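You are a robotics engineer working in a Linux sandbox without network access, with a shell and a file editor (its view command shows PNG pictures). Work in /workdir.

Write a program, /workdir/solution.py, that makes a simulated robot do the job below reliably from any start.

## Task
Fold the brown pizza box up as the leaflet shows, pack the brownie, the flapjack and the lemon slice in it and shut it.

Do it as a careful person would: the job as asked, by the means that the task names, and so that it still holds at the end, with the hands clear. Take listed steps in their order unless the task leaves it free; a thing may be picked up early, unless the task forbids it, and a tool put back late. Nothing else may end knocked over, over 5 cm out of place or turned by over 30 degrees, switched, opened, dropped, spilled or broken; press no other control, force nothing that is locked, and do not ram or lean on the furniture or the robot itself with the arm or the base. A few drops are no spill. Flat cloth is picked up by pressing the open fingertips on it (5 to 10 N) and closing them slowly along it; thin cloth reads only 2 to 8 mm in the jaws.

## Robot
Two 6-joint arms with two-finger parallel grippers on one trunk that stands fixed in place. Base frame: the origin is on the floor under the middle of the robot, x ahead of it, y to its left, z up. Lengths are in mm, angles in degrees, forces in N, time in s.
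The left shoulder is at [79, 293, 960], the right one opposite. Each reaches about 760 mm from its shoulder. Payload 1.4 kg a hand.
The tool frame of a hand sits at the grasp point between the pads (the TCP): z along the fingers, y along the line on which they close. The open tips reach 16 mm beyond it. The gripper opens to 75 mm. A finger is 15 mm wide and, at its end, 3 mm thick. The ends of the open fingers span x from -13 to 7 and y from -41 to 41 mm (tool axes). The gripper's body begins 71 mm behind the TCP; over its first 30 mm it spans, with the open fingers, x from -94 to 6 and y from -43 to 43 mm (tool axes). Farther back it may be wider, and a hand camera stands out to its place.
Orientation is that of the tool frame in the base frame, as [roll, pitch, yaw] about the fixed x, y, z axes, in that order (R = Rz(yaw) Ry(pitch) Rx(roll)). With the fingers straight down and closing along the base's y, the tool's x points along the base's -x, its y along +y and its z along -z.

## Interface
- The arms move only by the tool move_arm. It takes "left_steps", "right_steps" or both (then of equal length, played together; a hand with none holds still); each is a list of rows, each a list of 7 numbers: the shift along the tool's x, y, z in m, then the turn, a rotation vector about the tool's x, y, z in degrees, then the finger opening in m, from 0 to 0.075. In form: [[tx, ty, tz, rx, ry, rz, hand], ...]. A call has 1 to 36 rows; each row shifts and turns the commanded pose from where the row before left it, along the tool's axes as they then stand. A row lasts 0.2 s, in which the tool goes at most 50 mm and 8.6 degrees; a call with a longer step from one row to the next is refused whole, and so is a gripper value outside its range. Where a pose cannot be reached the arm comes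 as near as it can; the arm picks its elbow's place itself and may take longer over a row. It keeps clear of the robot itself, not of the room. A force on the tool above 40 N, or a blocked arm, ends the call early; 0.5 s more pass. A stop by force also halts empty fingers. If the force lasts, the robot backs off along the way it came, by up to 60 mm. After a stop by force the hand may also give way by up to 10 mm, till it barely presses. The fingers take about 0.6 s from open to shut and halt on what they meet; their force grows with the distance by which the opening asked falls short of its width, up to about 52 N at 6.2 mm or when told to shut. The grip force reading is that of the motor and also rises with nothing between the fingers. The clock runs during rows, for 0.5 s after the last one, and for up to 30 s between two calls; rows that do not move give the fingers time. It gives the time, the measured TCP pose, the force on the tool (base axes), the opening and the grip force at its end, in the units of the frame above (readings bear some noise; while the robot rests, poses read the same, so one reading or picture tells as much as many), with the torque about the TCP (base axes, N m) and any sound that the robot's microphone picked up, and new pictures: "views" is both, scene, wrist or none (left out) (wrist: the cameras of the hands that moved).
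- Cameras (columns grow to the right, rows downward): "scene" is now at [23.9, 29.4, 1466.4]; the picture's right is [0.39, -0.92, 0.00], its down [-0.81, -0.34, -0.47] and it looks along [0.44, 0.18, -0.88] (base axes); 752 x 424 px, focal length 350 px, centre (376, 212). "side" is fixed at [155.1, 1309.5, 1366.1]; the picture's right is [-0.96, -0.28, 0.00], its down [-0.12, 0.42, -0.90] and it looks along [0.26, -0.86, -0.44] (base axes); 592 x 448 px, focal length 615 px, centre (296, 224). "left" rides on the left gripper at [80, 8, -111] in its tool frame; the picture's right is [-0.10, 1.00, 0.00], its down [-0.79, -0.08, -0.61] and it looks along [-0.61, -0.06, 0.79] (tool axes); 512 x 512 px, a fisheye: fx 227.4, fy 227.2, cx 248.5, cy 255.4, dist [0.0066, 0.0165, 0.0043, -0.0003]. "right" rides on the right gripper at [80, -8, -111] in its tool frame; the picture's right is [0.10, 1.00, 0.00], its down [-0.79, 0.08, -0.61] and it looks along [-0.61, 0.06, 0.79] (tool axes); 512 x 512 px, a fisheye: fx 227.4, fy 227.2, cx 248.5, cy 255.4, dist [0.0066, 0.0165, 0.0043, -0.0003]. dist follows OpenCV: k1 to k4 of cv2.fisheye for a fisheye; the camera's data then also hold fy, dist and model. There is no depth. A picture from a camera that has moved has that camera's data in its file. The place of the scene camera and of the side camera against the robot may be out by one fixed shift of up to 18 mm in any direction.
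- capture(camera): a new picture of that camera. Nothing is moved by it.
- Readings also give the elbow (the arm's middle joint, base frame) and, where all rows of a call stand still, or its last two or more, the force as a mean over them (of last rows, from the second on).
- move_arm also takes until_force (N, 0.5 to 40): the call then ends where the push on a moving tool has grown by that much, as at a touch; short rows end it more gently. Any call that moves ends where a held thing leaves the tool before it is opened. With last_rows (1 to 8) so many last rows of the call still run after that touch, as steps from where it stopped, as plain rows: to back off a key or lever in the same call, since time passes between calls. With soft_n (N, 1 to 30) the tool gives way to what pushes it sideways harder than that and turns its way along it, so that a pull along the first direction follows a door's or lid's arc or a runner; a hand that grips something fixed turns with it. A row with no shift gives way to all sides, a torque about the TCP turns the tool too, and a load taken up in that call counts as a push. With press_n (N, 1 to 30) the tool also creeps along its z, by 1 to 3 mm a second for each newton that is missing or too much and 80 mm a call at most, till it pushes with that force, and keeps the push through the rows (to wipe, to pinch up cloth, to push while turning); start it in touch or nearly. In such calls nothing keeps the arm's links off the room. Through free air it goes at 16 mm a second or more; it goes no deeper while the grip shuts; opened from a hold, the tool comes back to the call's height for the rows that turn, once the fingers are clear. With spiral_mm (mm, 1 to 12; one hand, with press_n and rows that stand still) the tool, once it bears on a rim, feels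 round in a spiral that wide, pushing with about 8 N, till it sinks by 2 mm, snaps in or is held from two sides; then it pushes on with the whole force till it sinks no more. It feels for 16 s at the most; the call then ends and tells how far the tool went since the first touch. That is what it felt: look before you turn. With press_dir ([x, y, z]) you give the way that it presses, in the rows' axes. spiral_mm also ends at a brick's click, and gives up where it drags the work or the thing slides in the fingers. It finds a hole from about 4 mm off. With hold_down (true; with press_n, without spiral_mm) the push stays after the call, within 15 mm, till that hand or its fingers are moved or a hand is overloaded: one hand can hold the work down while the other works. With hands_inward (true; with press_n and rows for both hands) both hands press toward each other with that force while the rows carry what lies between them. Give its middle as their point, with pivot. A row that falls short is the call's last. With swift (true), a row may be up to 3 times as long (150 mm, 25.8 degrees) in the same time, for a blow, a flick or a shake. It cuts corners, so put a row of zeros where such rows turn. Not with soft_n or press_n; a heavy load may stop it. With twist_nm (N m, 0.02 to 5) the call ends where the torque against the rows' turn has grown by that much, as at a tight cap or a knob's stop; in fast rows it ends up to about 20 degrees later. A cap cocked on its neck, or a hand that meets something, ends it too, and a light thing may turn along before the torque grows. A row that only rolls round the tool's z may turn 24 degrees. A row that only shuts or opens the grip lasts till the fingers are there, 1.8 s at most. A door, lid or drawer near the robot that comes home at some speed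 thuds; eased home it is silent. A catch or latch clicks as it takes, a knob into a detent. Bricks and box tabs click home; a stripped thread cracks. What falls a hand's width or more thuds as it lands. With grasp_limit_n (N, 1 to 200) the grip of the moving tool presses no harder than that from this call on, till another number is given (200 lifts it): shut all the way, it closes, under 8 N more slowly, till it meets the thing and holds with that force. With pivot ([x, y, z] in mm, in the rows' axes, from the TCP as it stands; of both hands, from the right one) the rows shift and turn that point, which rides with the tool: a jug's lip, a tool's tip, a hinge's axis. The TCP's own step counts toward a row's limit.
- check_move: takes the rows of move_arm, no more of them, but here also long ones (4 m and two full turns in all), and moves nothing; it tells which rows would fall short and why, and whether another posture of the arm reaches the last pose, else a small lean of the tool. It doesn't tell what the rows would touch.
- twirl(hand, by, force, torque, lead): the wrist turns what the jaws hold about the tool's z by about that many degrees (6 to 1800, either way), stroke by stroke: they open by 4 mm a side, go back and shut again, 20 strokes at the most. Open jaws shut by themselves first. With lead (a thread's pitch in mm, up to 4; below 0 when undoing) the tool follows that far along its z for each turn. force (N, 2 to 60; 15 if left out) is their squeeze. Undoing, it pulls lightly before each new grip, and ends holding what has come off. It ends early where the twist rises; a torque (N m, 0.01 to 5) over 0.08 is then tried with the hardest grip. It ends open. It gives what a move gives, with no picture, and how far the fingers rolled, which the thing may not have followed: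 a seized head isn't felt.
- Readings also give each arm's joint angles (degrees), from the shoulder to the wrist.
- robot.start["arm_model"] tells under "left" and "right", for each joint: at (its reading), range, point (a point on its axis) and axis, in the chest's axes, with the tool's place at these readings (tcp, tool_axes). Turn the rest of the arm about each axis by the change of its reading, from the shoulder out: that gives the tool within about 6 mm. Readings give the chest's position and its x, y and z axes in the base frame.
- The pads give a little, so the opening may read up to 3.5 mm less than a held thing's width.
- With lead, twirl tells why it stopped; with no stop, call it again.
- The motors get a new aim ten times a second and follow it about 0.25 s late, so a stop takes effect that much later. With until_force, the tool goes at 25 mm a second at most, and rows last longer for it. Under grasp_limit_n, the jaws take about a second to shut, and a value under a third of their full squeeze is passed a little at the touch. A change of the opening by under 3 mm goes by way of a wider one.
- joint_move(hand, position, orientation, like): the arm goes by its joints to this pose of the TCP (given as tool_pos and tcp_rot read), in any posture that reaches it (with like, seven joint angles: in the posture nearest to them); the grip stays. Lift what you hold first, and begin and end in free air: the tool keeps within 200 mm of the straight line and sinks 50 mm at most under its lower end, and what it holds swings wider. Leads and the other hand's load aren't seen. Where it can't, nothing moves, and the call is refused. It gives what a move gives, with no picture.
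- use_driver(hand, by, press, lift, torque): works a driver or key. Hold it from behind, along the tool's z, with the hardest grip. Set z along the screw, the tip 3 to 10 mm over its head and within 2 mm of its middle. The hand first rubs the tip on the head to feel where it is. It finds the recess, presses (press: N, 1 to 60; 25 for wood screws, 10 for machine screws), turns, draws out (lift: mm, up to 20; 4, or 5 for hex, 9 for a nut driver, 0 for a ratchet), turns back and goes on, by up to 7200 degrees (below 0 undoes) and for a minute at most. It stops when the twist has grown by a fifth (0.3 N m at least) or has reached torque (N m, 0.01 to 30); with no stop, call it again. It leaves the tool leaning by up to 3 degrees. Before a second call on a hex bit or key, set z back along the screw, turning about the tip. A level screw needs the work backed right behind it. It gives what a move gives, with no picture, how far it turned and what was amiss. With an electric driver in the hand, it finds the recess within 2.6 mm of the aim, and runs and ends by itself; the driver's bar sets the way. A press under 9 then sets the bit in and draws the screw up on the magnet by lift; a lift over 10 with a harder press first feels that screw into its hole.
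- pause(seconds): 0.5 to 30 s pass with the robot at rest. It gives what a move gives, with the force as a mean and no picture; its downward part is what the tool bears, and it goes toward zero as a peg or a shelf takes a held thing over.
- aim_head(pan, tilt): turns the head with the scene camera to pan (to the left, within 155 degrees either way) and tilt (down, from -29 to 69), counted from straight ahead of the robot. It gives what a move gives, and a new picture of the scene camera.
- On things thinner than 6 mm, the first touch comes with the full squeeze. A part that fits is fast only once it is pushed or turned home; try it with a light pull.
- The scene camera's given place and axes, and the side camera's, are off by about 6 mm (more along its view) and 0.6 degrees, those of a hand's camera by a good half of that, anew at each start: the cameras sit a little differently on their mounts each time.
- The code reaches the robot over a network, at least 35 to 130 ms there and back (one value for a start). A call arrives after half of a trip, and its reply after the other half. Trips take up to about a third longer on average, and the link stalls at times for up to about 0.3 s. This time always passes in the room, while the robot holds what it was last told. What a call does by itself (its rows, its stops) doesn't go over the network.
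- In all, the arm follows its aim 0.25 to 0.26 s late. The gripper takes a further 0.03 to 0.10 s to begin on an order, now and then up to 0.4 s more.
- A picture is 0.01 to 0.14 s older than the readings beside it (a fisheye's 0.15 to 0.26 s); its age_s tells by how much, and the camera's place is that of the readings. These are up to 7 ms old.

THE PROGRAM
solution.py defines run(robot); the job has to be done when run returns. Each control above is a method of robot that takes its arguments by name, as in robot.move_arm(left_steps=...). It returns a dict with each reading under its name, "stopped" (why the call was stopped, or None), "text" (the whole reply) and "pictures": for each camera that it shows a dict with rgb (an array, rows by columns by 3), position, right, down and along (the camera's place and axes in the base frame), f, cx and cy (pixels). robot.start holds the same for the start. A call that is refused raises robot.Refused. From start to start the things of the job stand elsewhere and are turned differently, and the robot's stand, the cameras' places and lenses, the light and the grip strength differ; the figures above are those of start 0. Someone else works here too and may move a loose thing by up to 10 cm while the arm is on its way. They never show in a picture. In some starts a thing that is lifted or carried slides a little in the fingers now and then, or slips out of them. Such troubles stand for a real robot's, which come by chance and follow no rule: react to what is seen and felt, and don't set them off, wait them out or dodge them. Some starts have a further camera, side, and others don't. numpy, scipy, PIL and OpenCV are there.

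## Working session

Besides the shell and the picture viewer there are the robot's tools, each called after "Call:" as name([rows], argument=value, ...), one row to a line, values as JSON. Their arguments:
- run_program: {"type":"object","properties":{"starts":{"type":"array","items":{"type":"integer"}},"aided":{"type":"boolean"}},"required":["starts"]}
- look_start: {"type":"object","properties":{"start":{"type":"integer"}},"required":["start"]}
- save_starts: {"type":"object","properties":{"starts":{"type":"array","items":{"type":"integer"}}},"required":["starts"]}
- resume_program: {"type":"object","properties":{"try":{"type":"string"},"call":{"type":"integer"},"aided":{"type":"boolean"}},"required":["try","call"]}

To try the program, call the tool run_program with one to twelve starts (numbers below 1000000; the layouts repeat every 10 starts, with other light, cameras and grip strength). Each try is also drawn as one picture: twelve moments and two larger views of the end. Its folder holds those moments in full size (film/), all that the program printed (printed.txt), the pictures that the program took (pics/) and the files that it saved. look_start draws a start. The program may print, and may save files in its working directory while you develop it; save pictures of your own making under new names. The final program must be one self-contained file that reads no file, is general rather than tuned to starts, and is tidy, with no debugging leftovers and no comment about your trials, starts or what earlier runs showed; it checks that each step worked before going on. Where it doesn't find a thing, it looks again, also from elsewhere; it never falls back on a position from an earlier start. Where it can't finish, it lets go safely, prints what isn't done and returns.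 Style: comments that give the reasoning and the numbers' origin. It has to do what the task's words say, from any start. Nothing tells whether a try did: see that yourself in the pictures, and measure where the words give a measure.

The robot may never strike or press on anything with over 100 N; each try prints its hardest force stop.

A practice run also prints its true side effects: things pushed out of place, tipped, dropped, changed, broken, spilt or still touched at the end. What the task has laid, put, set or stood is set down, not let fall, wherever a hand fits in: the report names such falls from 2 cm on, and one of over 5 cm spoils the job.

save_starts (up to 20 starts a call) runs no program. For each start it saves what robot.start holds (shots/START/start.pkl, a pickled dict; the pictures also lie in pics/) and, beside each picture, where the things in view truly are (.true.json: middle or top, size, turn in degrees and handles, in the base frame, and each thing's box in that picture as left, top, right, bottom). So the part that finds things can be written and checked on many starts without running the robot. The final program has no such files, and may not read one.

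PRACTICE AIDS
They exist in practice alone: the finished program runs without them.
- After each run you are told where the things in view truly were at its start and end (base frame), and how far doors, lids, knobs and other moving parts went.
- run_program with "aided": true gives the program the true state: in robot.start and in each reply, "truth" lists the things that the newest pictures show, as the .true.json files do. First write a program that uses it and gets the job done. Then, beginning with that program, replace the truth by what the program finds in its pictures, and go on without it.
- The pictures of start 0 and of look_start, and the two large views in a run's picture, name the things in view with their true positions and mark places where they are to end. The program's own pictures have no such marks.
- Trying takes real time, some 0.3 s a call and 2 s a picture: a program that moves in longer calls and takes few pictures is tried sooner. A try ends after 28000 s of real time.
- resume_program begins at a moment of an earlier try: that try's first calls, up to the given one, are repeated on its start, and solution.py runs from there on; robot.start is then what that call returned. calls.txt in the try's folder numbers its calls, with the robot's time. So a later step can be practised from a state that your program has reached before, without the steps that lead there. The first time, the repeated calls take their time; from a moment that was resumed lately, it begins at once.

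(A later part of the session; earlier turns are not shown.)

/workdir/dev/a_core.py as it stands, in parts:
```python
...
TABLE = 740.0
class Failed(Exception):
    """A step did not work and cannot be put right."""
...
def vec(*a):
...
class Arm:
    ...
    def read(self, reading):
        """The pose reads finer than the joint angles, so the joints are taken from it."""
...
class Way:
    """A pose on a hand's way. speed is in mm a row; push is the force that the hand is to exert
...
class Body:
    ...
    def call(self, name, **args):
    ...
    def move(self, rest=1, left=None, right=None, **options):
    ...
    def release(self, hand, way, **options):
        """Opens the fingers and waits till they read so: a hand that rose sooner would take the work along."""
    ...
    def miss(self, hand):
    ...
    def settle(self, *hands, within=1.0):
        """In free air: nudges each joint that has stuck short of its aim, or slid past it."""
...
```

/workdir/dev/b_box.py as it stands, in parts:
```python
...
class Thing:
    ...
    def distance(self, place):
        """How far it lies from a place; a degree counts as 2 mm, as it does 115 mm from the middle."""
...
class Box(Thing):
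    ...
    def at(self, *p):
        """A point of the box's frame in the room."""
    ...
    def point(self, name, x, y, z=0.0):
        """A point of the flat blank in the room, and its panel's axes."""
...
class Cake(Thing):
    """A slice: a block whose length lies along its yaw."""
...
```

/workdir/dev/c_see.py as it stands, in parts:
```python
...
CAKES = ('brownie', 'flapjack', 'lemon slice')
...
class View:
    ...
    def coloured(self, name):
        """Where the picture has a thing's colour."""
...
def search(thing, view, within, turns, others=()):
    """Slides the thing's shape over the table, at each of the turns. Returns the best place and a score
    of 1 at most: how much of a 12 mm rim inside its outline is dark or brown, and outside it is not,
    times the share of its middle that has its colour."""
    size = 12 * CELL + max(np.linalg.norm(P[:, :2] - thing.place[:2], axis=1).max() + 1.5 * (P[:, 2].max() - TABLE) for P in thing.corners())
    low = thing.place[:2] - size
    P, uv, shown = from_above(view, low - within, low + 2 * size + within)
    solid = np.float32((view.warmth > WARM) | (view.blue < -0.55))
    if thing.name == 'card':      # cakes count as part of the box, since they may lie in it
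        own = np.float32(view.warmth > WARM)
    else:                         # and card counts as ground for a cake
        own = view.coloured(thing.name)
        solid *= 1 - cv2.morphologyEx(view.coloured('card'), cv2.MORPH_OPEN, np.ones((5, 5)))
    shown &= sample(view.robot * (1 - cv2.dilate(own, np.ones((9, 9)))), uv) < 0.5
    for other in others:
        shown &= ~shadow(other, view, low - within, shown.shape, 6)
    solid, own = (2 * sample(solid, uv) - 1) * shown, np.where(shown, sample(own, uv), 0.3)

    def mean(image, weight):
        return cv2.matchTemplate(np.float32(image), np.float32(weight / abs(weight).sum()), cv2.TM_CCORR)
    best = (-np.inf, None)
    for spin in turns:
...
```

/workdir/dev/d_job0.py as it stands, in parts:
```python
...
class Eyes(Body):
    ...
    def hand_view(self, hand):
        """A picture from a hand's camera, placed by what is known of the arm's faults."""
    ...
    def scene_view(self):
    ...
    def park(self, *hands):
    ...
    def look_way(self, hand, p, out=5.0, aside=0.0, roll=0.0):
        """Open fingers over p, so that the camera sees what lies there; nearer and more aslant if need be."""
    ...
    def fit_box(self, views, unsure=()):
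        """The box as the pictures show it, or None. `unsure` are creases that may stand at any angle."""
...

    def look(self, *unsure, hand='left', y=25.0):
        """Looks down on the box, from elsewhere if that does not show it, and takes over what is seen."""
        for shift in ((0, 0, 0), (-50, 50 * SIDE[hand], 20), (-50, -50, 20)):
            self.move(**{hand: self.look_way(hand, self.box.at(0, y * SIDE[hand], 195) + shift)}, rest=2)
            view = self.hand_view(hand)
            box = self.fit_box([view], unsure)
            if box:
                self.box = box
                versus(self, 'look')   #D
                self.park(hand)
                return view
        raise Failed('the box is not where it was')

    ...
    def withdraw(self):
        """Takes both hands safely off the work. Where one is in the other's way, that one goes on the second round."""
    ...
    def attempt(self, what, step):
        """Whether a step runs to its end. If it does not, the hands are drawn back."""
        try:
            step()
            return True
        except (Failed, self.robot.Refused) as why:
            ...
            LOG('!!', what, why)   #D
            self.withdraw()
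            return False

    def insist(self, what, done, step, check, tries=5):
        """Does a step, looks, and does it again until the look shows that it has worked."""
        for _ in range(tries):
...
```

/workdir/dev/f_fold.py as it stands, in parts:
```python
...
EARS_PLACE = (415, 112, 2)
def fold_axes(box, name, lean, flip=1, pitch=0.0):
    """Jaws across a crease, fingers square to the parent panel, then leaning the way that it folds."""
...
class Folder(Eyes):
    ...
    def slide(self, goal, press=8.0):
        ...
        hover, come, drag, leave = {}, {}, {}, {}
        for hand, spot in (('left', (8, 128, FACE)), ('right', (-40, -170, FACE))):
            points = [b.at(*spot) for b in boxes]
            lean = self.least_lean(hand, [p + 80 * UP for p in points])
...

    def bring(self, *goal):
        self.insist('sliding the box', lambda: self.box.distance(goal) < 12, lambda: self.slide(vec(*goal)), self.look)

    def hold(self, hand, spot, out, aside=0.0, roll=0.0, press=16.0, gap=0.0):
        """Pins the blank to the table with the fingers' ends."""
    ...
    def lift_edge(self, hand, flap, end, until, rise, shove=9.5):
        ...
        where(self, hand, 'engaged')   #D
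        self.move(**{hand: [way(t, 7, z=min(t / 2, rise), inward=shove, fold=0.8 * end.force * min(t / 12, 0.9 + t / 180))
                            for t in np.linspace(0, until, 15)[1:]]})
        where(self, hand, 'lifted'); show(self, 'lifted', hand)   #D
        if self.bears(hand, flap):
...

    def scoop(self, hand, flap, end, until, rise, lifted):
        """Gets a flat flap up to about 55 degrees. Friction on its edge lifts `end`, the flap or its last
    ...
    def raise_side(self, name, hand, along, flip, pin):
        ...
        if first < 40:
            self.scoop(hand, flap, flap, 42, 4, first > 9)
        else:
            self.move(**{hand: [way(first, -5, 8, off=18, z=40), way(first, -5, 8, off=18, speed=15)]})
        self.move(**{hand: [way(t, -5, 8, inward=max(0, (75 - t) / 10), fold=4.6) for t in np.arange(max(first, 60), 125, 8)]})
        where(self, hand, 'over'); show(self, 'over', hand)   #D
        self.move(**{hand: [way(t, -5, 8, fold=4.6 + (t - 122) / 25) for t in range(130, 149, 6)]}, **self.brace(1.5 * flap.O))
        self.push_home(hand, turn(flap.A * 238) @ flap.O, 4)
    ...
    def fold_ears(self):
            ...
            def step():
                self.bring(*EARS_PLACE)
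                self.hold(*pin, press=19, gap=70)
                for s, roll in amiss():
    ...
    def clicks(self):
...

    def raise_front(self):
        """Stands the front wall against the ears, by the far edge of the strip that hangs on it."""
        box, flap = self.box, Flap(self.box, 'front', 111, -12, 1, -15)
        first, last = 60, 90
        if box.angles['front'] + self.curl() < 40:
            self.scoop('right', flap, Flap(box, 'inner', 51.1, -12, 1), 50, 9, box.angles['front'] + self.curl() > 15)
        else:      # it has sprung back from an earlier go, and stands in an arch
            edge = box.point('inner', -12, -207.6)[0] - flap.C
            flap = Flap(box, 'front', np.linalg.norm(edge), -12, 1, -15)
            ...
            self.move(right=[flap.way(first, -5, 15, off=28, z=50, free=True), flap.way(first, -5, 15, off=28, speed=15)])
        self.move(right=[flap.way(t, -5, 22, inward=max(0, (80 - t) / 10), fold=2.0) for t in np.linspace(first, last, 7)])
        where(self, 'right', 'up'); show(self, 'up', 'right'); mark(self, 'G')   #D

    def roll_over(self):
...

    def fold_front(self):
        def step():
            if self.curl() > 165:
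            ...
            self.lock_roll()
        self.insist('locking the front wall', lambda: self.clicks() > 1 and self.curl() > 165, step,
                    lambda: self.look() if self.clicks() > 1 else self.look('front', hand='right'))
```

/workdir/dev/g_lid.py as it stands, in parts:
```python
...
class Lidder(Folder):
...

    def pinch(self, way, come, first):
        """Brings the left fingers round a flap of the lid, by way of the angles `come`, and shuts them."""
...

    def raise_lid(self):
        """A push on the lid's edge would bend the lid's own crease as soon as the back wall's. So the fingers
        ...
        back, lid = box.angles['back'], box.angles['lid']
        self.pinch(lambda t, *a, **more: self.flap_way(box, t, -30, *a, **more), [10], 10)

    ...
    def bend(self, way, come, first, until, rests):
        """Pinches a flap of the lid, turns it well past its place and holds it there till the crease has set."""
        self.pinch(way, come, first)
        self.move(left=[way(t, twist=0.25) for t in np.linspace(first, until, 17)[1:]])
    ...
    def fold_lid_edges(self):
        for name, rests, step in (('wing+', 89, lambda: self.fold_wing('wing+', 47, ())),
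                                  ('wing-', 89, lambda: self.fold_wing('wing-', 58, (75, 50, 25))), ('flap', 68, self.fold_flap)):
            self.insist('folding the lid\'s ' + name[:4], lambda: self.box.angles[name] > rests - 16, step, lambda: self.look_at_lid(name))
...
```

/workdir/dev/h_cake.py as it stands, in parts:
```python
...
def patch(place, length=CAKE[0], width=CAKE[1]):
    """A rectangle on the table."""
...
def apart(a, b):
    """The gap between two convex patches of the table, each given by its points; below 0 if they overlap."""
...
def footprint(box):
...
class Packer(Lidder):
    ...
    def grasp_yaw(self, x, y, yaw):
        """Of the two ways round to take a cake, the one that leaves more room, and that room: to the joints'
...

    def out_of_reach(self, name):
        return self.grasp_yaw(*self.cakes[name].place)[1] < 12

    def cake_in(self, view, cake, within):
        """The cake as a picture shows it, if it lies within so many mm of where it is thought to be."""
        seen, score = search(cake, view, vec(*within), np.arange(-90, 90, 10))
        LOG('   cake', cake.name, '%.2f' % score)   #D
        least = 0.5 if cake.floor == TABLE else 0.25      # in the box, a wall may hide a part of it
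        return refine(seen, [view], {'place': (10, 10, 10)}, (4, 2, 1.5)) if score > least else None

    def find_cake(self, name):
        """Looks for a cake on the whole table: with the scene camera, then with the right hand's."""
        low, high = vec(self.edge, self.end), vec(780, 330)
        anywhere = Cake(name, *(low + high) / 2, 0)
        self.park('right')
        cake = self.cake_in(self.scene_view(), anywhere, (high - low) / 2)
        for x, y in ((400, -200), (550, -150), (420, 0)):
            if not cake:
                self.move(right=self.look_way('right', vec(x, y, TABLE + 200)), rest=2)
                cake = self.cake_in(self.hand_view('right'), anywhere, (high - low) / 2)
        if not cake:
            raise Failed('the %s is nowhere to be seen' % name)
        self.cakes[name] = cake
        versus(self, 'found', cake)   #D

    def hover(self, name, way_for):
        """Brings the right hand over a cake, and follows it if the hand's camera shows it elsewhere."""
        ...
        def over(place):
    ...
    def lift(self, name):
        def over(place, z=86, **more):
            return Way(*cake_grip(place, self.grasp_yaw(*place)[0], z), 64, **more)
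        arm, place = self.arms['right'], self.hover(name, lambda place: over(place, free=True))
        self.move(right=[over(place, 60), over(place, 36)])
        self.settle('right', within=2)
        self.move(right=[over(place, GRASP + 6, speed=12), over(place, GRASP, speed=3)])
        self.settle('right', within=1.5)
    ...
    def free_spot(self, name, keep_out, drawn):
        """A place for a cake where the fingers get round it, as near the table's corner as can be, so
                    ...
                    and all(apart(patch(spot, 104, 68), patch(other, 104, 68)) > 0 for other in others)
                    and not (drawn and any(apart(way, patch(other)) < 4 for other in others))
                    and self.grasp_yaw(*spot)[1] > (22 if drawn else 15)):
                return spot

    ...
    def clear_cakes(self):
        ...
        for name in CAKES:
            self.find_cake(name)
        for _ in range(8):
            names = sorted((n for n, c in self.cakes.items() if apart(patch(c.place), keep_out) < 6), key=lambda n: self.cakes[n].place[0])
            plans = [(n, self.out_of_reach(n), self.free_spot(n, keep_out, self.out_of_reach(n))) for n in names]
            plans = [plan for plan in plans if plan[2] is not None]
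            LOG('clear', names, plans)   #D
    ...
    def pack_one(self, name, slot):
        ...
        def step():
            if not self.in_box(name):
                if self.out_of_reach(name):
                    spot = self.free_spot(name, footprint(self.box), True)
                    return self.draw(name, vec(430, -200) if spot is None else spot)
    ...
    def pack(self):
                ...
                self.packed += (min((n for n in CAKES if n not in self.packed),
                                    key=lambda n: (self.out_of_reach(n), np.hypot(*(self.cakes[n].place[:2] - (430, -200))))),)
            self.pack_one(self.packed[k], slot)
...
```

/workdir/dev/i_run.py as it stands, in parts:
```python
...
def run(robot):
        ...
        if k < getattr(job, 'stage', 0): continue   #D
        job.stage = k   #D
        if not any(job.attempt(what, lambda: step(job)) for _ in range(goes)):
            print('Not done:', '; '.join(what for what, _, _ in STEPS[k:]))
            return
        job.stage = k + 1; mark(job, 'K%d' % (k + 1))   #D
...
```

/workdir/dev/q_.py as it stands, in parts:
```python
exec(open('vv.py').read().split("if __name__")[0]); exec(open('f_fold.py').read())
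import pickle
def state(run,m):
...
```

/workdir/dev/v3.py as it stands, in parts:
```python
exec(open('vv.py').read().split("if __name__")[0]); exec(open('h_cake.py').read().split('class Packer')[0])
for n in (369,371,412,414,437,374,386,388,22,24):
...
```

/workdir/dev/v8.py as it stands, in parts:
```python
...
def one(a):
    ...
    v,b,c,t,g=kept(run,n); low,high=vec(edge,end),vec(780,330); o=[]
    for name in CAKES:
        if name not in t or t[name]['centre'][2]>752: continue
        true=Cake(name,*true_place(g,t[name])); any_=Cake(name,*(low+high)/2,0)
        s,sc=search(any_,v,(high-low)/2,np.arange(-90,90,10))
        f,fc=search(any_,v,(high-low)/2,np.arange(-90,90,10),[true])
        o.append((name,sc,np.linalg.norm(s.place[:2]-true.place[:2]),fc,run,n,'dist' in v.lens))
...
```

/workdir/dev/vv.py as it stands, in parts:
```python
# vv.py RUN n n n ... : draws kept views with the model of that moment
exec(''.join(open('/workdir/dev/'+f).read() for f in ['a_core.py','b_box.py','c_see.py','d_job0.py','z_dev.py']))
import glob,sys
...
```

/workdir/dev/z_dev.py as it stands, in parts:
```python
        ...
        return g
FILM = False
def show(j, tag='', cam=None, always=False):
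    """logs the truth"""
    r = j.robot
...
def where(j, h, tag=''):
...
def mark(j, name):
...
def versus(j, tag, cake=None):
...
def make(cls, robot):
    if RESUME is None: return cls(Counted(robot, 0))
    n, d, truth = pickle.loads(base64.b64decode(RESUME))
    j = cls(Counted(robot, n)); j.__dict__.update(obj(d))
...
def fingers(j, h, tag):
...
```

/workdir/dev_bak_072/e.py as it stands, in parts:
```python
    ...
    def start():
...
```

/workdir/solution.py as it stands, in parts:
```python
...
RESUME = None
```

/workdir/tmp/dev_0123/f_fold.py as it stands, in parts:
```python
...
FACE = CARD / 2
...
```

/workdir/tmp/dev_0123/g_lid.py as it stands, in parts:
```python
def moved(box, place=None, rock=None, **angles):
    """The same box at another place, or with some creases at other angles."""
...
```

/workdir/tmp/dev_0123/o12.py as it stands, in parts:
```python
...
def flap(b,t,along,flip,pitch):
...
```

View /workdir/tmp/a.png

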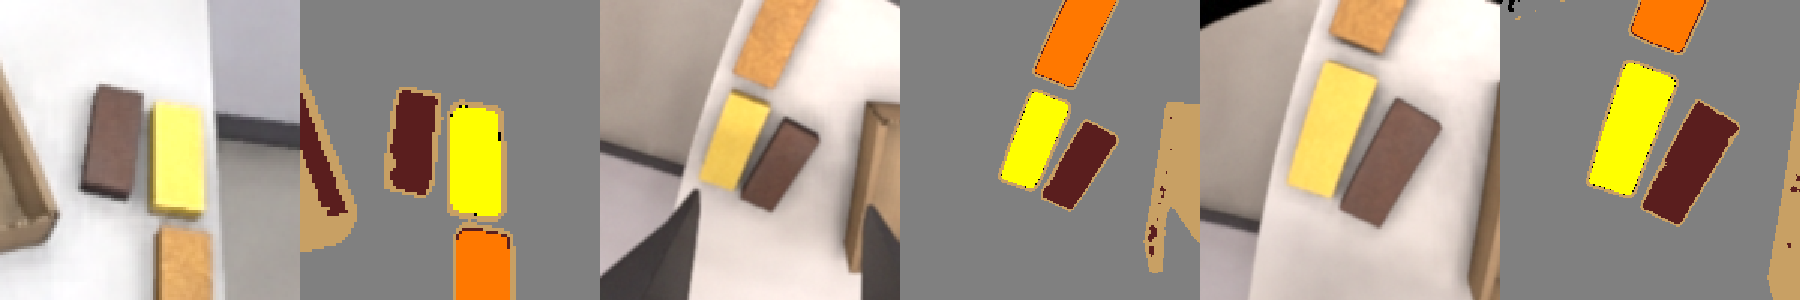

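```bash
cd /workdir/dev; python3 - <<'E'
def sub(f,*pairs):
    s=open(f).read()
    for a,b in pairs:
        assert s.count(a)==1,(f,a,s.count(a)); s=s.replace(a,b)
    open(f,'w').write(s)
sub('c_see.py',("""    else:                         # and card counts as ground for a cake
        own = view.coloured(thing.name)
        solid *= 1 - cv2.morphologyEx(view.coloured('card'), cv2.MORPH_OPEN, np.ones((5, 5)))
""","""    else:                         # for a cake, card and the other cakes count as ground
        own = view.coloured(thing.name)
        solid *= 1 - cv2.morphologyEx(sum(view.coloured(n) for n in ('card', *CAKES) if n != thing.name), cv2.MORPH_OPEN, np.ones((5, 5)))
"""))
sub('h_cake.py',("""        seen, score = search(cake, view, vec(*within), np.arange(-90, 90, 10))
""","""        # A wall in the shade has the brownie's colour.
        walls = [self.box] if cake.floor == TABLE and self.box.angles['front'] > 80 else []
        seen, score = search(cake, view, vec(*within), np.arange(-90, 90, 10), walls)
"""),("least = 0.5 if cake.floor == TABLE else 0.25 ","least = 0.4 if cake.floor == TABLE else 0.25 "),
("""    def out_of_reach(self, name):
        return self.grasp_yaw(*self.cakes[name].place)[1] < 12
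""","""    def graspable(self, name, place=None, room=12):
        \"\"\"Whether the hand gets to a cake, and its open fingers down both sides of it. They span 76 mm at the
        height of a cake's top, and 100 mm at that of the box's walls.\"\"\"
        place = self.cakes[name].place if place is None else place
        return (all(apart(patch(place, 44, 76), patch(cake.place)) > 0 for n, cake in self.cakes.items() if n != name)
                and (self.box.angles['front'] < 80 or apart(patch(place, 44, 100), footprint(self.box)) > 0)
                and self.grasp_yaw(*place)[1] > room)
"""),
("""        self.move(right=[over(place, 60), over(place, 36)])
""","""        if not self.graspable(name, room=4):
            raise Failed('there is no room to take the ' + name)
        self.move(right=[over(place, 60), over(place, 36)])
"""),
("""                    and not (drawn and any(apart(way, patch(other)) < 4 for other in others))
                    and self.grasp_yaw(*spot)[1] > (22 if drawn else 15)):
""","""                    and not (drawn and any(apart(way, patch(other)) < min(4, apart(way[4:], patch(other)) - 2) for other in others))
                    and self.graspable(name, spot, 22 if drawn else 15)):
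"""),
("""            plans = [(n, self.out_of_reach(n), self.free_spot(n, keep_out, self.out_of_reach(n))) for n in names]
""","""            plans = [(n, not self.graspable(n), self.free_spot(n, keep_out, not self.graspable(n))) for n in names]
"""),
("""                self.withdraw()
            self.find_cake(name)
""","""                self.withdraw()
"""),
("""        for name in CAKES:
            self.find_cake(name)
        for _ in range(8):
""","""        for _ in range(9):
            self.find_cakes(*CAKES)
"""),
("""    def find_cake(self, name):
        \"\"\"Looks for a cake on the whole table: with the scene camera, then with the right hand's.\"\"\"
        low, high = vec(self.edge, self.end), vec(780, 330)
        anywhere = Cake(name, *(low + high) / 2, 0)
        self.park('right')
        cake = self.cake_in(self.scene_view(), anywhere, (high - low) / 2)
        for x, y in ((400, -200), (550, -150), (420, 0)):
            if not cake:
                self.move(right=self.look_way('right', vec(x, y, TABLE + 200)), rest=2)
                cake = self.cake_in(self.hand_view('right'), anywhere, (high - low) / 2)
        if not cake:
            raise Failed('the %s is nowhere to be seen' % name)
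        self.cakes[name] = cake
        versus(self, 'found', cake)   #D
""","""    def find_cakes(self, *names):
        \"\"\"Looks for cakes on the whole table: with the scene camera, then with the right hand's.\"\"\"
        low, high = vec(self.edge, self.end), vec(780, 330)
        self.park('right')
        for spot in (None, (400, -200), (550, -150), (420, 0)):
            if spot:
                self.move(right=self.look_way('right', vec(*spot, TABLE + 200)), rest=2)
            view = self.hand_view('right') if spot else self.scene_view()
            found = {name: self.cake_in(view, Cake(name, *(low + high) / 2, 0), (high - low) / 2) for name in names}
            self.cakes.update({name: cake for name, cake in found.items() if cake})
            for c in found.values(): c and versus(self, 'found', c)   #D
            names = [name for name in names if not found[name]]
            if not names:
                return
        raise Failed('the %s is nowhere to be seen' % names[0])
"""),
("""            self.find_cake(name)

    def in_the_way""","""            self.find_cakes(name, *(n for n in CAKES if n not in self.packed))

    def in_the_way"""),
("""                if self.out_of_reach(name):
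                    spot =""","""                if not self.graspable(name):
                    spot ="""),
("""        for name in CAKES:
            if name not in self.packed:
                self.find_cake(name)
""","""        self.find_cakes(*(n for n in CAKES if n not in self.packed))
"""),
("key=lambda n: (self.out_of_reach(n),","key=lambda n: (not self.graspable(n),"))
sub('d_job0.py',("def look(self, *unsure, hand='left', y=25.0):","def look(self, *unsure, hand='left', y=25.0, also=()):"),
("box = self.fit_box([view], unsure)","box = self.fit_box([view, *also], unsure)"),("check, tries=5)","check, tries=6)"))
sub('f_fold.py',
("""        for hand, spot in (('left', (8, 128, FACE)), ('right', (-40, -170, FACE))):
""","""        near = (-40, -170) if self.box.angles['front'] + self.curl() < 15 else (-25, -55)      # on the front flap while it lies flat
        for hand, spot in (('left', (8, 128, FACE)), ('right', (*near, FACE))):
"""),
("""        self.move(**{hand: [way(t, 7, z=min(t / 2, rise), inward=shove, fold=0.8 * end.force * min(t / 12, 0.9 + t / 180))
                            for t in np.linspace(0, until, 15)[1:]]})
""","""        # Once the flap slopes, less of a shove keeps the edge from slipping, and more would topple it like a strut.
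        self.move(**{hand: [way(t, 7, z=min(t / 2, rise), inward=shove * np.interp(t, (15, 45), (1, 0.55)),
                                fold=0.8 * end.force * min(t / 12, 0.9 + t / 180)) for t in np.linspace(0, until, 15)[1:]]})
"""),
("""            self.scoop(hand, flap, flap, 42, 4, first > 9)
        else:
            self.move(**{hand: [way(first, -5, 8, off=18, z=40), way(first, -5, 8, off=18, speed=15)]})
        self.move(**{hand: [way(t, -5, 8, inward=max(0, (75 - t) / 10), fold=4.6) for t in np.arange(max(first, 60), 125, 8)]})
""","""            self.scoop(hand, flap, flap, 42, 4, first > 9)
            self.move(**{hand: [way(t, -5, 8, inward=max(0, (75 - t) / 10), fold=4.6) for t in np.arange(60, 125, 8)]})
        else:      # a side that has been up before pushes back like a spring
            self.move(**{hand: [way(first, -5, 14, off=18, z=45), way(first, -5, 14, off=18, speed=15)]
                         + [way(t, -5, np.interp(t, (100, 124), (14, 10)), fold=4.6 * min((t - first) / 55, 1)) for t in np.linspace(first, 124, 9)]})
"""),
("""    def raise_front(self):""","""    def pinch(self, hand, way, come, first, gap=60):
        \"\"\"Brings the fingers round a flap's edge, by way of the angles `come`, and shuts them on it.\"\"\"
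        self.move(**{hand: [way(t, 48, gap, free=t == come[0]) for t in come]})
        self.settle(hand, within=2)
        self.move(**{hand: way(first)})
        self.move(**{hand: way(first, gap=0)}, rest=4)
        fingers(self, hand, 'pinched'); show(self, '', hand)   #D
        if self.arms[hand].opening < 0.6:
            self.move(**{hand: way(first, 48)})
            raise Failed('the fingers did not get the card')

    def straighten_front(self):
        \"\"\"A strip that has curled in an earlier go would only curl further under a push. So it is pinched,
        stood upright, and let spring back.\"\"\"
        box = self.box

        def way(state, out=0.0, gap=None, **more):
            front, curl = state
            now = box.moved(front=front, top=curl, inner=0)
            R = fold_axes(box, 'front', np.clip(front + curl - 90, -42, 5), 1, -12)
            return Way(now.point('inner', -12, -184)[0] - out * R[:, 2], R, gap, **more)
        first = box.angles['front'], self.curl()
        self.pinch('right', way, [first], first, 44)
        self.move(right=[way(state, speed=8, push=min(state[0] / 25, 3) * box.R[:, 1]) for state in np.linspace(first, (90, -10), 16)[1:]])
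        fingers(self, 'right', 'straight'); show(self, '', 'right', True)   #D
        self.call('pause', seconds=6)
        self.move(right=[way(state) for state in np.linspace((90, -10), (38, 10), 8)[1:]])
        self.release('right', way((38, 10), gap=30))
        self.move(right=way((38, 10), 48))
        show(self, 'let go', 'right', True)   #D
        box.angles.update(front=36, top=10, inner=0)

    def raise_front(self):"""),
("""        first, last = 60, 90
        if box.angles['front'] + self.curl() < 40:
""","""        first, last = 60, 90
        if self.curl() > 28:
            self.straighten_front()
        if box.angles['front'] + self.curl() < 40:
"""),
("""inward=max(0, (80 - t) / 10), fold=2.0) for t in np.linspace(first, last, 7)])
        where(self, 'right', 'up'); show(self, 'up', 'right'); mark(self, 'G')   #D
""","""inward=np.interp(t, (40, 60, 80), (2.5, 2, 0)), fold=2.0) for t in np.linspace(first, last, 7)])
        where(self, 'right', 'up'); show(self, 'up', 'right'); mark(self, 'G')   #D
        if -self.miss('right') @ flap.O > 11:      # with nothing to push on, the arm runs ahead
            raise Failed("the finger went over the inner wall's edge")
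"""),
("""    def fold_front(self):
        def step():""","""    def look_at_front(self):
        \"\"\"From any one place the inner wall may be seen edge-on, so a loose one is looked at from two.\"\"\"
        if self.clicks() > 1:
            return self.look()
        self.move(right=self.look_way('right', self.box.at(0, -190, 180)), rest=2)
        self.look('front', hand='right', also=[self.hand_view('right')])

    def fold_front(self):
        def step():"""),
("""self.curl() > 165, step,
                    lambda: self.look() if self.clicks() > 1 else self.look('front', hand='right'))""","self.curl() > 165, step, self.look_at_front)"),
("""    def bring(self, *goal):
        self.insist('sliding the box', lambda: self.box.distance(goal) < 12, lambda: self.slide(vec(*goal)), self.look)
""","""    def bring(self, *goal, within=12):
        self.insist('sliding the box', lambda: self.box.distance(goal) < within, lambda: self.slide(vec(*goal)), self.look)
"""),
("""                self.bring(*EARS_PLACE)
                self.hold('left', (0, 50)""","""                self.bring(*EARS_PLACE, within=22)
                self.hold('left', (0, 50)"""))
s=open('g_lid.py').read()
a=s.index("    def pinch("); b=s.index("    def raise_lid(")
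s=s[:a]+s[b:]
s=s.replace("self.pinch(lambda","self.pinch('left', lambda").replace("self.pinch(way,","self.pinch('left', way,").replace("'wing-', 58","'wing-', 56")
open('g_lid.py','w').write(s)
sub('dry',("    for n in unsure:\n","    for n in unsure:\n        if n=='front': pass\n"))
s=open('../mk').read()
s=s.replace("a=sys.argv[1:]; res=None\nif a[0]=='-r':","import re,os\na=sys.argv[1:]; res=None\nwhile a[0]=='-r':")
s=s.replace("res=base64.b64encode(b).decode();","res={**(res or {}),float(re.search(r'call %d t (\\S+)'%pickle.loads(b)[0],open(os.path.dirname(f)+'/log.txt').read())[1]):base64.b64encode(b).decode()};")
open('../mk','w').write(s)
sub('z_dev.py',("base64.b64decode(RESUME))","base64.b64decode(RESUME[min(RESUME, key=lambda t: abs(t - robot.start['time_s']))]))"))
E
sed -i 's/s,sc=search(any_,v,(high-low)\/2,np.arange(-90,90,10))/W=[b] if b.angles["front"]>80 else []; s,sc=search(any_,v,(high-low)\/2,np.arange(-90,90,10),W)/; s/,\[true\])/,[true]+W)/' v8.py; python3 v8.py; cd ..; ./mkall; cd dev; ./dry 2>&1 | tail -40
```

```text
brownie 43 true [66. 66. 67. 68. 68. 69. 70. 70.] false [35. 36. 38. 39. 40. 42. 47. 51.]
    0.69 11 0.16 072_start37 370 False
    0.71 8 0.19 075_start55 357 False
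    0.70 8 0.13 075_start55 361 False
    0.71 14 0.18 075_start55 363 True
    0.70 18 0.19 075_start55 365 True
    0.73 15 0.15 075_start55 367 True
flapjack 43 true [70. 73. 74. 74. 75. 76. 77. 78.] false [16. 16. 17. 17. 17. 18. 18. 19.]
    0.78 8 0.12 075_start45 358 False
    0.54 25 0.18 075_start55 363 True
    0.14 25 0.11 075_start55 365 True
    0.12 407 0.12 075_start55 367 True
lemon slice 43 true [60. 60. 66. 68. 70. 74. 75. 76.] false [14. 14. 15. 15. 15. 15. 17. 19.]
    0.75 8 0.12 072_start31 326 False
    0.81 9 0.12 072_start32 318 False
    0.84 10 0.15 072_start37 370 False
    0.77 8 0.12 072_start39 349 False
    0.78 8 0.13 075_start41 22 False
    0.80 9 0.12 075_start42 314 False
    0.66 9 0.12 075_start55 367 True
The box is folded, packed and shut.
0  f>330,-272 b>391,42 f>418,-24 l~530,-200 l>402,15
The box is folded, packed and shut.
1  b>391,42 f>418,-24 l~537,-210 l>402,15
The box is folded, packed and shut.
2  f>391,42 b>418,-24 l~530,-280 l>402,15
The box is folded, packed and shut.
3  f>391,42 l>418,-24 b~342,-270 b>402,15
The box is folded, packed and shut.
4  f>391,42 b>418,-24 l~518,-170 l>402,15
The box is folded, packed and shut.
5  f>345,-230 l~527,-180 f>391,42 l>418,-24 b~417,-150 b>402,15
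The box is folded, packed and shut.
6  b>391,42 f>418,-24 l~540,-240 l>402,15
The box is folded, packed and shut.
7  b>273,-242 l>343,-242 l>391,42 b>418,-24 f~513,-160 f>402,15
The box is folded, packed and shut.
8  f~480,-170 f>320,-192 b>391,42 f>418,-24 l~520,-160 l>402,15
The box is folded, packed and shut.
9  b>325,-242 b>391,42 f~525,-170 f>418,-24 l~525,-200 l>402,15
right attempt:990 get_ready:912 6 L8 [392. 120. 891.] [ 55.  52.  47.  62. 110.  47.]
phantom right attempt:990 get_ready:912 -40 L0 [397. 103. 891.] [ 54.  52.  46.  65. 110.  48.]
apart attempt:990 push_ear:1214 32 L9 row 20
apart attempt:990 push_ear:1217 39 L9 row 0
left bend:1532 pinch:1258 8 L9 [476. 385. 993.] [-26.  36.  57.  80.  48. -27.]
left fold_wing:1552 bend:1538 9 L9 [ 248.   99. 1030.] [47.  0. 88. 79. 90.  2.]
left attempt:990 look_at_lid:1471 12 L9 [ 269.  122. 1030.] [40. -3. 91. 76. 90.  2.]
right get_ready:909 park:829 8 L6 [ 236. -486.  990.] [-41.   3.  95.  80.  91. -34.]
plate attempt:990 slide:1069 32 L4 row 8
right attempt:990 place_blank:1188 12 L4 [372. 159. 901.] [ 64.  50.  53.  54. 102. -57.]
right withdraw:982 draw_back:976 9 L8 [ 457. -177.  951.] [11. 31. 67. 79. 90. 84.]
left get_ready:909 park:829 5 L9 [290. 117. 996.] [33. 12. 84. 83. 89. 36.]
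```

```bash
cd /workdir/dev; cat > sub.py <<'E'
def sub(f,*pairs):
    s=open('/workdir/dev/'+f).read()
    for a,b in pairs:
        assert s.count(a)==1,(f,a,s.count(a)); s=s.replace(a,b)
    open('/workdir/dev/'+f,'w').write(s)
E
python3 - <<'E'
from sub import sub
sub('h_cake.py',("least = 0.4 if","least = 0.5 if"),
("""        arm, place = self.arms['right'], self.hover(name, lambda place: over(place, free=True))
        if not self.graspable(name, room=4):
            raise Failed('there is no room to take the ' + name)
""","""        arm, was = self.arms['right'], self.cakes[name]
        place = self.hover(name, lambda place: over(place, free=True))
        if was.distance(place) > 25 and not self.graspable(name):
            raise Failed('the %s has been moved to where the fingers do not get round it' % name)
"""))
sub('i_run.py',("""        job.stage = k   #D
""","""        job.stage = k   #D
        if RESUME and k == 5 and job.curl() > 5: job.look_at_front()   #D
        if k == STOP: return   #D
"""))
sub('z_dev.py',("FILM = False\n","FILM = False\nSTOP = 99\n"))
E
cd ..; ./mkall -r 075_start45 K6 -r 075_start44 front_ear
```

```text
resume 075_start45 call 284
resume 075_start44 call 283
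```

Call:
resume_program(try="075_start45", call=284, aided=true)

```text
start 45: the program ran to its end; ended at 1078 s after 221 calls; force stops 0; side effects: none; picture: runs/076_start45/film.png
truly, at the start (base frame, mm): brown pizza box middle [479.0, 292.0, 741.0], turned 21.0 degrees; brownie middle [408.0, -150.0, 750.0], turned -4.0 degrees; brown pizza box inside top [479.0, 294.0, 743.0], turned 21.0 degrees; flapjack middle [396.0, -24.0, 750.0], turned -55.0 degrees; lemon slice middle [528.0, -44.0, 750.0], turned 160.0 degrees; brown pizza box left side middle [369.0, 250.0, 741.0], turned to 0.0 degrees (shut 90.0, open 0.0); brown pizza box left front ear middle [413.0, 136.0, 741.0], turned to -0.0 degrees (shut 90.0, open 0.0); brown pizza box left back ear middle [325.0, 365.0, 741.0], turned to 0.0 degrees (shut 90.0, open 0.0); brown pizza box front wall middle [523.0, 177.0, 741.0], turned to -0.0 degrees (shut 90.0, open 0.0); brown pizza box wall top middle [534.0, 149.0, 741.0], turned to -0.0 degrees (shut 90.0, open 0.0); brown pizza box back wall middle [435.0, 407.0, 741.0], turned to -0.0 degrees (shut 90.0, open 0.0); brown pizza box inner wall middle [544.0, 122.0, 741.0], turned to -0.0 degrees (shut 90.0, open 0.0); brown pizza box left lid wing middle [291.0, 482.0, 741.0], turned to 0.0 degrees (shut 90.0, open 0.0); brown pizza box right side middle [590.0, 334.0, 741.0], turned to 0.0 degrees (shut 90.0, open 0.0); brown pizza box right front ear middle [633.0, 220.0, 741.0], turned to -0.0 degrees (shut 90.0, open 0.0); brown pizza box lid middle [393.0, 518.0, 741.0], turned to 0.0 degrees (shut 90.0, open 0.0)
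truly, at the end (base frame, mm): brown pizza box middle [426.0, 84.0, 741.0], turned 4.0 degrees; brownie middle [421.0, 148.0, 753.0], turned 1.0 degrees; brown pizza box inside top [426.0, 85.0, 743.0], turned 4.0 degrees; flapjack middle [424.0, 36.0, 753.0], turned -174.0 degrees; lemon slice middle [413.0, 94.0, 753.0], turned -176.0 degrees; brown pizza box lid flap middle [401.0, 419.0, 786.0], turned to 70.7 degrees (shut 90.0, open 0.0); brown pizza box left lid wing middle [321.0, 318.0, 775.0], turned to 89.0 degrees (shut 90.0, open 0.0); brown pizza box lid middle [408.0, 324.0, 754.0], turned to 4.8 degrees (shut 90.0, open 0.0); brown pizza box right lid wing middle [495.0, 331.0, 775.0], turned to 89.2 degrees (shut 90.0, open 0.0); brown pizza box left back ear middle [356.0, 171.0, 769.0], turned to 91.1 degrees (shut 90.0, open 0.0); brown pizza box back wall middle [417.0, 207.0, 742.0], turned to 1.8 degrees (shut 90.0, open 0.0); brown pizza box right back ear middle [481.0, 185.0, 769.0], turned to 83.7 degrees (shut 90.0, open 0.0); brown pizza box left side middle [334.0, 77.0, 768.0], turned to 88.8 degrees (shut 90.0, open 0.0)
truly, parts that move: brown pizza box left side turns from 90 (shut) to 0 (open) degrees: 0 at the start, 0 to 144.5 on the way, 88.8 at the end; brown pizza box left front ear turns from 90 (shut) to 0 (open) degrees: -0 at the start, -23 to 149.1 on the way, 89.6 at the end; brown pizza box left back ear turns from 90 (shut) to 0 (open) degrees: 0 at the start, -23 to 156.1 on the way, 91.1 at the end; brown pizza box front wall turns from 90 (shut) to 0 (open) degrees: -0 at the start, -0.1 to 90.5 on the way, 89.6 at the end; brown pizza box wall top turns from 90 (shut) to 0 (open) degrees: -0 at the start, -0.1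 to 97.3 on the way, 79.4 at the end; brown pizza box back wall turns from 90 (shut) to 0 (open) degrees: -0 at the start, -2.5 to 32.1 on the way, 1.8 at the end; brown pizza box inner wall turns from 90 (shut) to 0 (open) degrees: -0 at the start, -0 to 110.4 on the way, 99.7 at the end; brown pizza box left lid wing turns from 90 (shut) to 0 (open) degrees: 0 at the start, -0.7 to 152 on the way, 89 at the end
shut the lid: shutting the lid did not work
Not done: shut the lid
```

```bash
cd /workdir; ./lg 076_start45 260 | sed -n '1,/MARK K8/p' | sed 's/front 90.*inner [0-9/]*//; s/side+.*be- [0-9/]*//' | head -70
```

```text
 confirm [-0.2 -3.3 0.] [-0.2 -3.3 0.] [346, 346, 300]
 293 wall grip 57.8 gap 8.7 tips [-9.6 -97.7 17.7] [-9.5 -89. 17.8] F [4.9 5.1 -0.]
 fit 334 435
 fit 334 436
V 296 lid [424.9 47.3 8.3] err [-3. 4.7 -0.3]  back -10/-2 lid 5/ 
 302 pinched grip 58.1 gap 2.3 tips [-31.1 343.3 -24.1] [-31.2 343.4 -26.3] F [0.8 3.8 -2.5]
 303 half up grip 58.1 gap 2.3 tips [-29.8 234.9 211.7] [-29.8 236.6 210.1] F [2.5 3.2 -0.4]
 303 l at [-29.8 235.7 210.9] miss [0.2 -2.8 2.9] F [2.5 3.2 -0.4] gap 2.3
T 304 ([435, 51, 742], 8, 0) {.1}
 305 lid up grip 58.1 gap 2.3 tips [-27.7 31.7 239.5] [-27.7 34. 239.7] F [-2.3 7. -4.6]
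 305 l at [-27.7 32.8 239.6] miss [2.3 -4.8 -3.7] F [-2.3 7. -4.6] gap 2.3
T 306 ([434, 52, 743], 8, 0) {.7}
 fit 377 431
 fit 377 431
V 312 lid [427.5 54.3 8.2] err [-0.3 -0.2 -0.4]  back 31/32 lid 7/ flap 0/-2 
== MARK J call 312 t 699.6
== MARK K7 call 312 t 699.6
 fit 307 418
V 315 lid [442.3 29.3 45.1] err [-3.8 2.6 -0.5]  back 31/ lid 6/ flap 0/-2 
 319 pinched grip 58.1 gap 2.1 tips [120.3 257.2 116.7] [120.3 258.5 115.] F [2.9 -0.3 -0.4]
 321 over grip 58.1 gap 2.1 tips [56.2 252.3 127.7] [57.1 251.1 129.2] F [2.5 -3. 2.1]
 fit 302 399
V 327 lid [439.2 30.8 45.4] err [-5.9 3.1 -0.2]  back 31/ lid 7/ flap 0/-3 
== MARK wing+ call 327 t 741.6
 fit 256 276
 fit 35 419
V 330 lid [438.7 28.4 44.3] err [-13.4 4.6 -0.3]  back 29/ lid 7/6 flap 0/-3 
 334 pinched grip 58 gap 1.9 tips [-119.6 257.7 108.2] [-119.6 256.5 109.7] F [-1.1 1.3 1.2]
 336 over grip 58 gap 1.9 tips [-55.2 248.7 125.8] [-54.3 249.7 124.5] F [1.9 -2.9 2.3]
 fit 195 222
 fit 79 286
V 342 lid [442.8 25.9 45.7] err [-6.4 2.2 0.1]  back 32/ lid 5/7 flap 0/-3  wing- 117/
== MARK wing- call 342 t 782.5
 fit 395 433
V 345 lid [433.8 97.4 -13.] err [-1.6 -1.3 -0.6]  back 29/ lid 8/ flap 0/-3  wing- 89/89
 351 pinched grip 58.1 gap 2 tips [-23. 295.4 143.7] [-23. 296.9 142.3] F [3.8 4.6 0.1]
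 352 over grip 58.2 gap 2 tips [-20.1 292.5 108.8] [-20.1 293.3 110.6] F [1.3 -1.4 4.]
 fit 384 429
 fit 384 429
V 358 lid [434.4 100.3 -14.1] err [-1.9 1.7 -0.7]  back 26/ lid 9/ flap 69/66  wing- 89/89
== MARK flap call 358 t 820.2
== MARK K8 call 358 t 820.2
```

```bash
cd /workdir; ./lg 076_start45 260 | sed -n '/MARK M1/,$p' | sed 's/front 90.*inner [0-9/]*//; s/side+.*be- [0-9/]*//' | head -70; echo; ./lg 075_start46 260 | sed -n '/MARK M1/,$p' | sed 's/front 90.*inner [0-9/]*//; s/side+.*be- [0-9/]*//' | head -40
```

```text
== MARK M1 call 460 t 988.5
== MARK K9 call 460 t 988.5
 confirm [0.2 -3.1 -0.2] [0.2 -3.1 -0.2] [303, 303, 255]
 469 wall grip 57.9 gap 8.6 tips [-9.2 -97.4 26.5] [-9.2 -88.8 26.5] F [5. 1.4 -0.]
 fit 441 492
V 472 lid [417.5 90.4 5.] err [-1. 1. -0.6]  back 21/ lid 11/ flap 68/66  wing- 89/89
 # 473 [stopped in row 12 (left hand) the held thing left the tool; the commanded pose is now the measured one]
 475 up l at [-9. 51.1 157.3] miss [-9. -2.8 -10.2] F [1.9 0. 2.] gap 0.2
 477 half l at [-13. 20.5 100.1] miss [-13. -0.3 -10.1] F [1.1 1.4 0.9] gap 0.2
== MARK N call 477 t 1018.7
 483 astride grip 0.1 gap 56.1 tips [-0.7 -97.4 111.2] [-0.7 -41.9 119.5] F [-2.9 -0.9 1.]
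 484 fence l at [-5.3 102.7 23.1] miss [-5.3 -2.3 -1.9] F [-3. 1.9 1.] gap 0.2
== MARK O call 484 t 1031
 63 76 push [0. 0. -1.2] miss [-3.1 -4.1 -3.7] L [-6.3 -1.2 -6.2]
 63 85 push [0.2 0.3 -0.9] miss [-1.6 -1.6 -2.2] L [-5. -1.8 -4.4]
 63 93 push [0.2 0.4 -0.7] miss [-0.8 -1. -0.4] L [-4.5 -1.9 -3.3]
 63 101 push [0.4 0.6 -0.9] miss [-0.1 -1.4 -1.9] L [-3.2 -2.5 -1.3]
 63 110 push [0.2 0.6 -0.6] miss [0.2 -0.5 0.3] L [-2.5 -1.4 -1.4]
 63 118 push [0.3 0.7 -0.7] miss [0.3 -1. 0.4] L [0.6 -2.5 2.]
 63 118 push [0.4 1.1 -1.] miss [0.5 -0.7 0.7] L [1.5 -3. 1.8]
 67 118 push [0.5 1.4 -1.2] miss [-3.4 0.2 -6.4] L [1.6 -3. 1.9]
 71 116 push [0.1 0.3 0.2] miss [0.5 -0. 0.4] L [3.3 1.8 1.6]
 75 113 push [0.1 0.4 0.1] miss [1.4 -0.6 0.] L [3.3 1.6 1.7]
 78 110 push [-0.1 0.4 0.2] miss [-1.3 0.4 -0.9] L [3.1 1.3 1.8]
 80 108 push [-0.1 0.2 0.3] miss [-0.5 0.3 0.4] L [2.8 0.9 1.7]
 496 in grip 0 gap 41.4 tips [-0.5 -81.3 51.2] [-0.5 -54. 82.3] F [-0.6 0.9 2.7]
== MARK P call 496 t 1046.5
 497 free grip 0 gap 56.3 tips [-10.2 -116. 54.2] [-10. -61.3 67.2] F [-4.9 -4.2 0.8]
 498 home grip 0.3 gap 56.4 tips [-23.9 -127.2 13.4] [-23.2 -71.9 24.2] F [-0.4 -0.7 4.5]
 fit 458 519
V 504 lid [416.8 91.7 4.7] err [-2.7 5.2 0.1]  back 4/2 lid 1/5 flap 90/71  wing- 89/89
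!! shut the lid shutting the lid did not work

== MARK M1 call 416 t 887.2
== MARK K9 call 416 t 887.2
 confirm [-1.1 -2.6 -0.4] [-1.1 -2.6 -0.4] [289, 289, 278]
 426 wall grip 53.9 gap 8.8 tips [-8.8 -97.3 22.3] [-8.8 -88.5 22.3] F [-3.9 -1.2 1.6]
 fit 491 561
 fit 491 561
V 429 lid [412.1 87.3 4.5] err [-3.7 -0.8 -0.3]  back 32/ lid 12/ flap 68/68  wing- 89/89
 431 up l at [-10.8 53. 166.5] miss [-10.8 -1.7 -2.6] F [-1.5 2.6 3.5] gap 0
 433 half l at [-6.4 19.8 105.9] miss [-6.4 -0.9 -4.3] F [0.5 2.4 3.1] gap 0
== MARK N call 433 t 914.9
 441 astride grip 0.1 gap 55.7 tips [-6.9 -99.1 105.3] [-6.7 -44. 113.6] F [-3.1 -1. 1.9]
 442 fence l at [-1.4 103.5 25.6] miss [-1.4 -1.5 0.6] F [-3.9 1.8 1.4] gap 0
== MARK O call 442 t 928
 63 76 push [0. 0. -1.2] miss [-7.8 -6.4 -7.5] L [-0.1 -0.9 0.6]
 63 85 push [0.5 0.5 -0.7] miss [-4.6 -4.6 -5.1] L [-0.3 -1.1 0.5]
 63 93 push [0.8 0.9 -0.5] miss [0.8 -3.2 -1.3] L [-0.4 -1.3 0.4]
 63 101 push [0.8 1.3 -0.5] miss [2.6 -2.6 -0.9] L [-0.5 -1.1 0.6]
 63 110 push [0.5 1.5 -0.3] miss [1.6 -1.9 0.1] L [-0.5 -1.1 0.6]
 63 118 push [0.4 1.9 -0.5] miss [0.6 -0.5 2.3] L [-0.6 -1.5 0.5]
 63 118 push [0.7 2.4 -1.1] miss [0.4 -0.2 1.8] L [-0.6 -1.6 0.5]
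 67 118 push [0.9 2.8 -1.6] miss [-0.3 -1.7 -11.1] L [-0.7 -1.8 0.4]
 71 116 push [-0.4 0.9 1.1] miss [-0.8 3. 1.] L [-0.4 -0.6 0.3]
 75 113 push [-0.6 0.1 1.4] miss [-0.7 2.6 1.7] L [-2.1 1.5 -2.]
 78 110 push [-0.7 -0.5 1.5] miss [-0.9 1.7 0.1] L [-1.8 2.8 -1.8]
 80 108 push [-0.8 -1.1 1.7] miss [-1.1 0.2 -0.3] L [-1.6 3.6 -1.9]
 454 in grip 0.8 gap 41 tips [-1.4 -80.9 50.3] [-0.9 -54.5 81.7] F [0.1 -0.3 3.4]
== MARK P call 454 t 943.8
 455 free grip 0.1 gap 56.4 tips [-9.7 -115.8 51.2] [-9.2 -60.9 64.2] F [-3.8 -2.1 1.4]
 456 home grip 0.7 gap 56.4 tips [-12.1 -116.2 33.7] [-12. -61.3 46.7] F [-2.6 -3.4 13.8]
 fit 355 359
V 462 lid [412.5 91.3 4.] err [-4.2 7.2 -0.8]  back 95/88 lid 84/94 flap 90/86  wing- 89/89
== MARK K10 call 462 t 970.6
```

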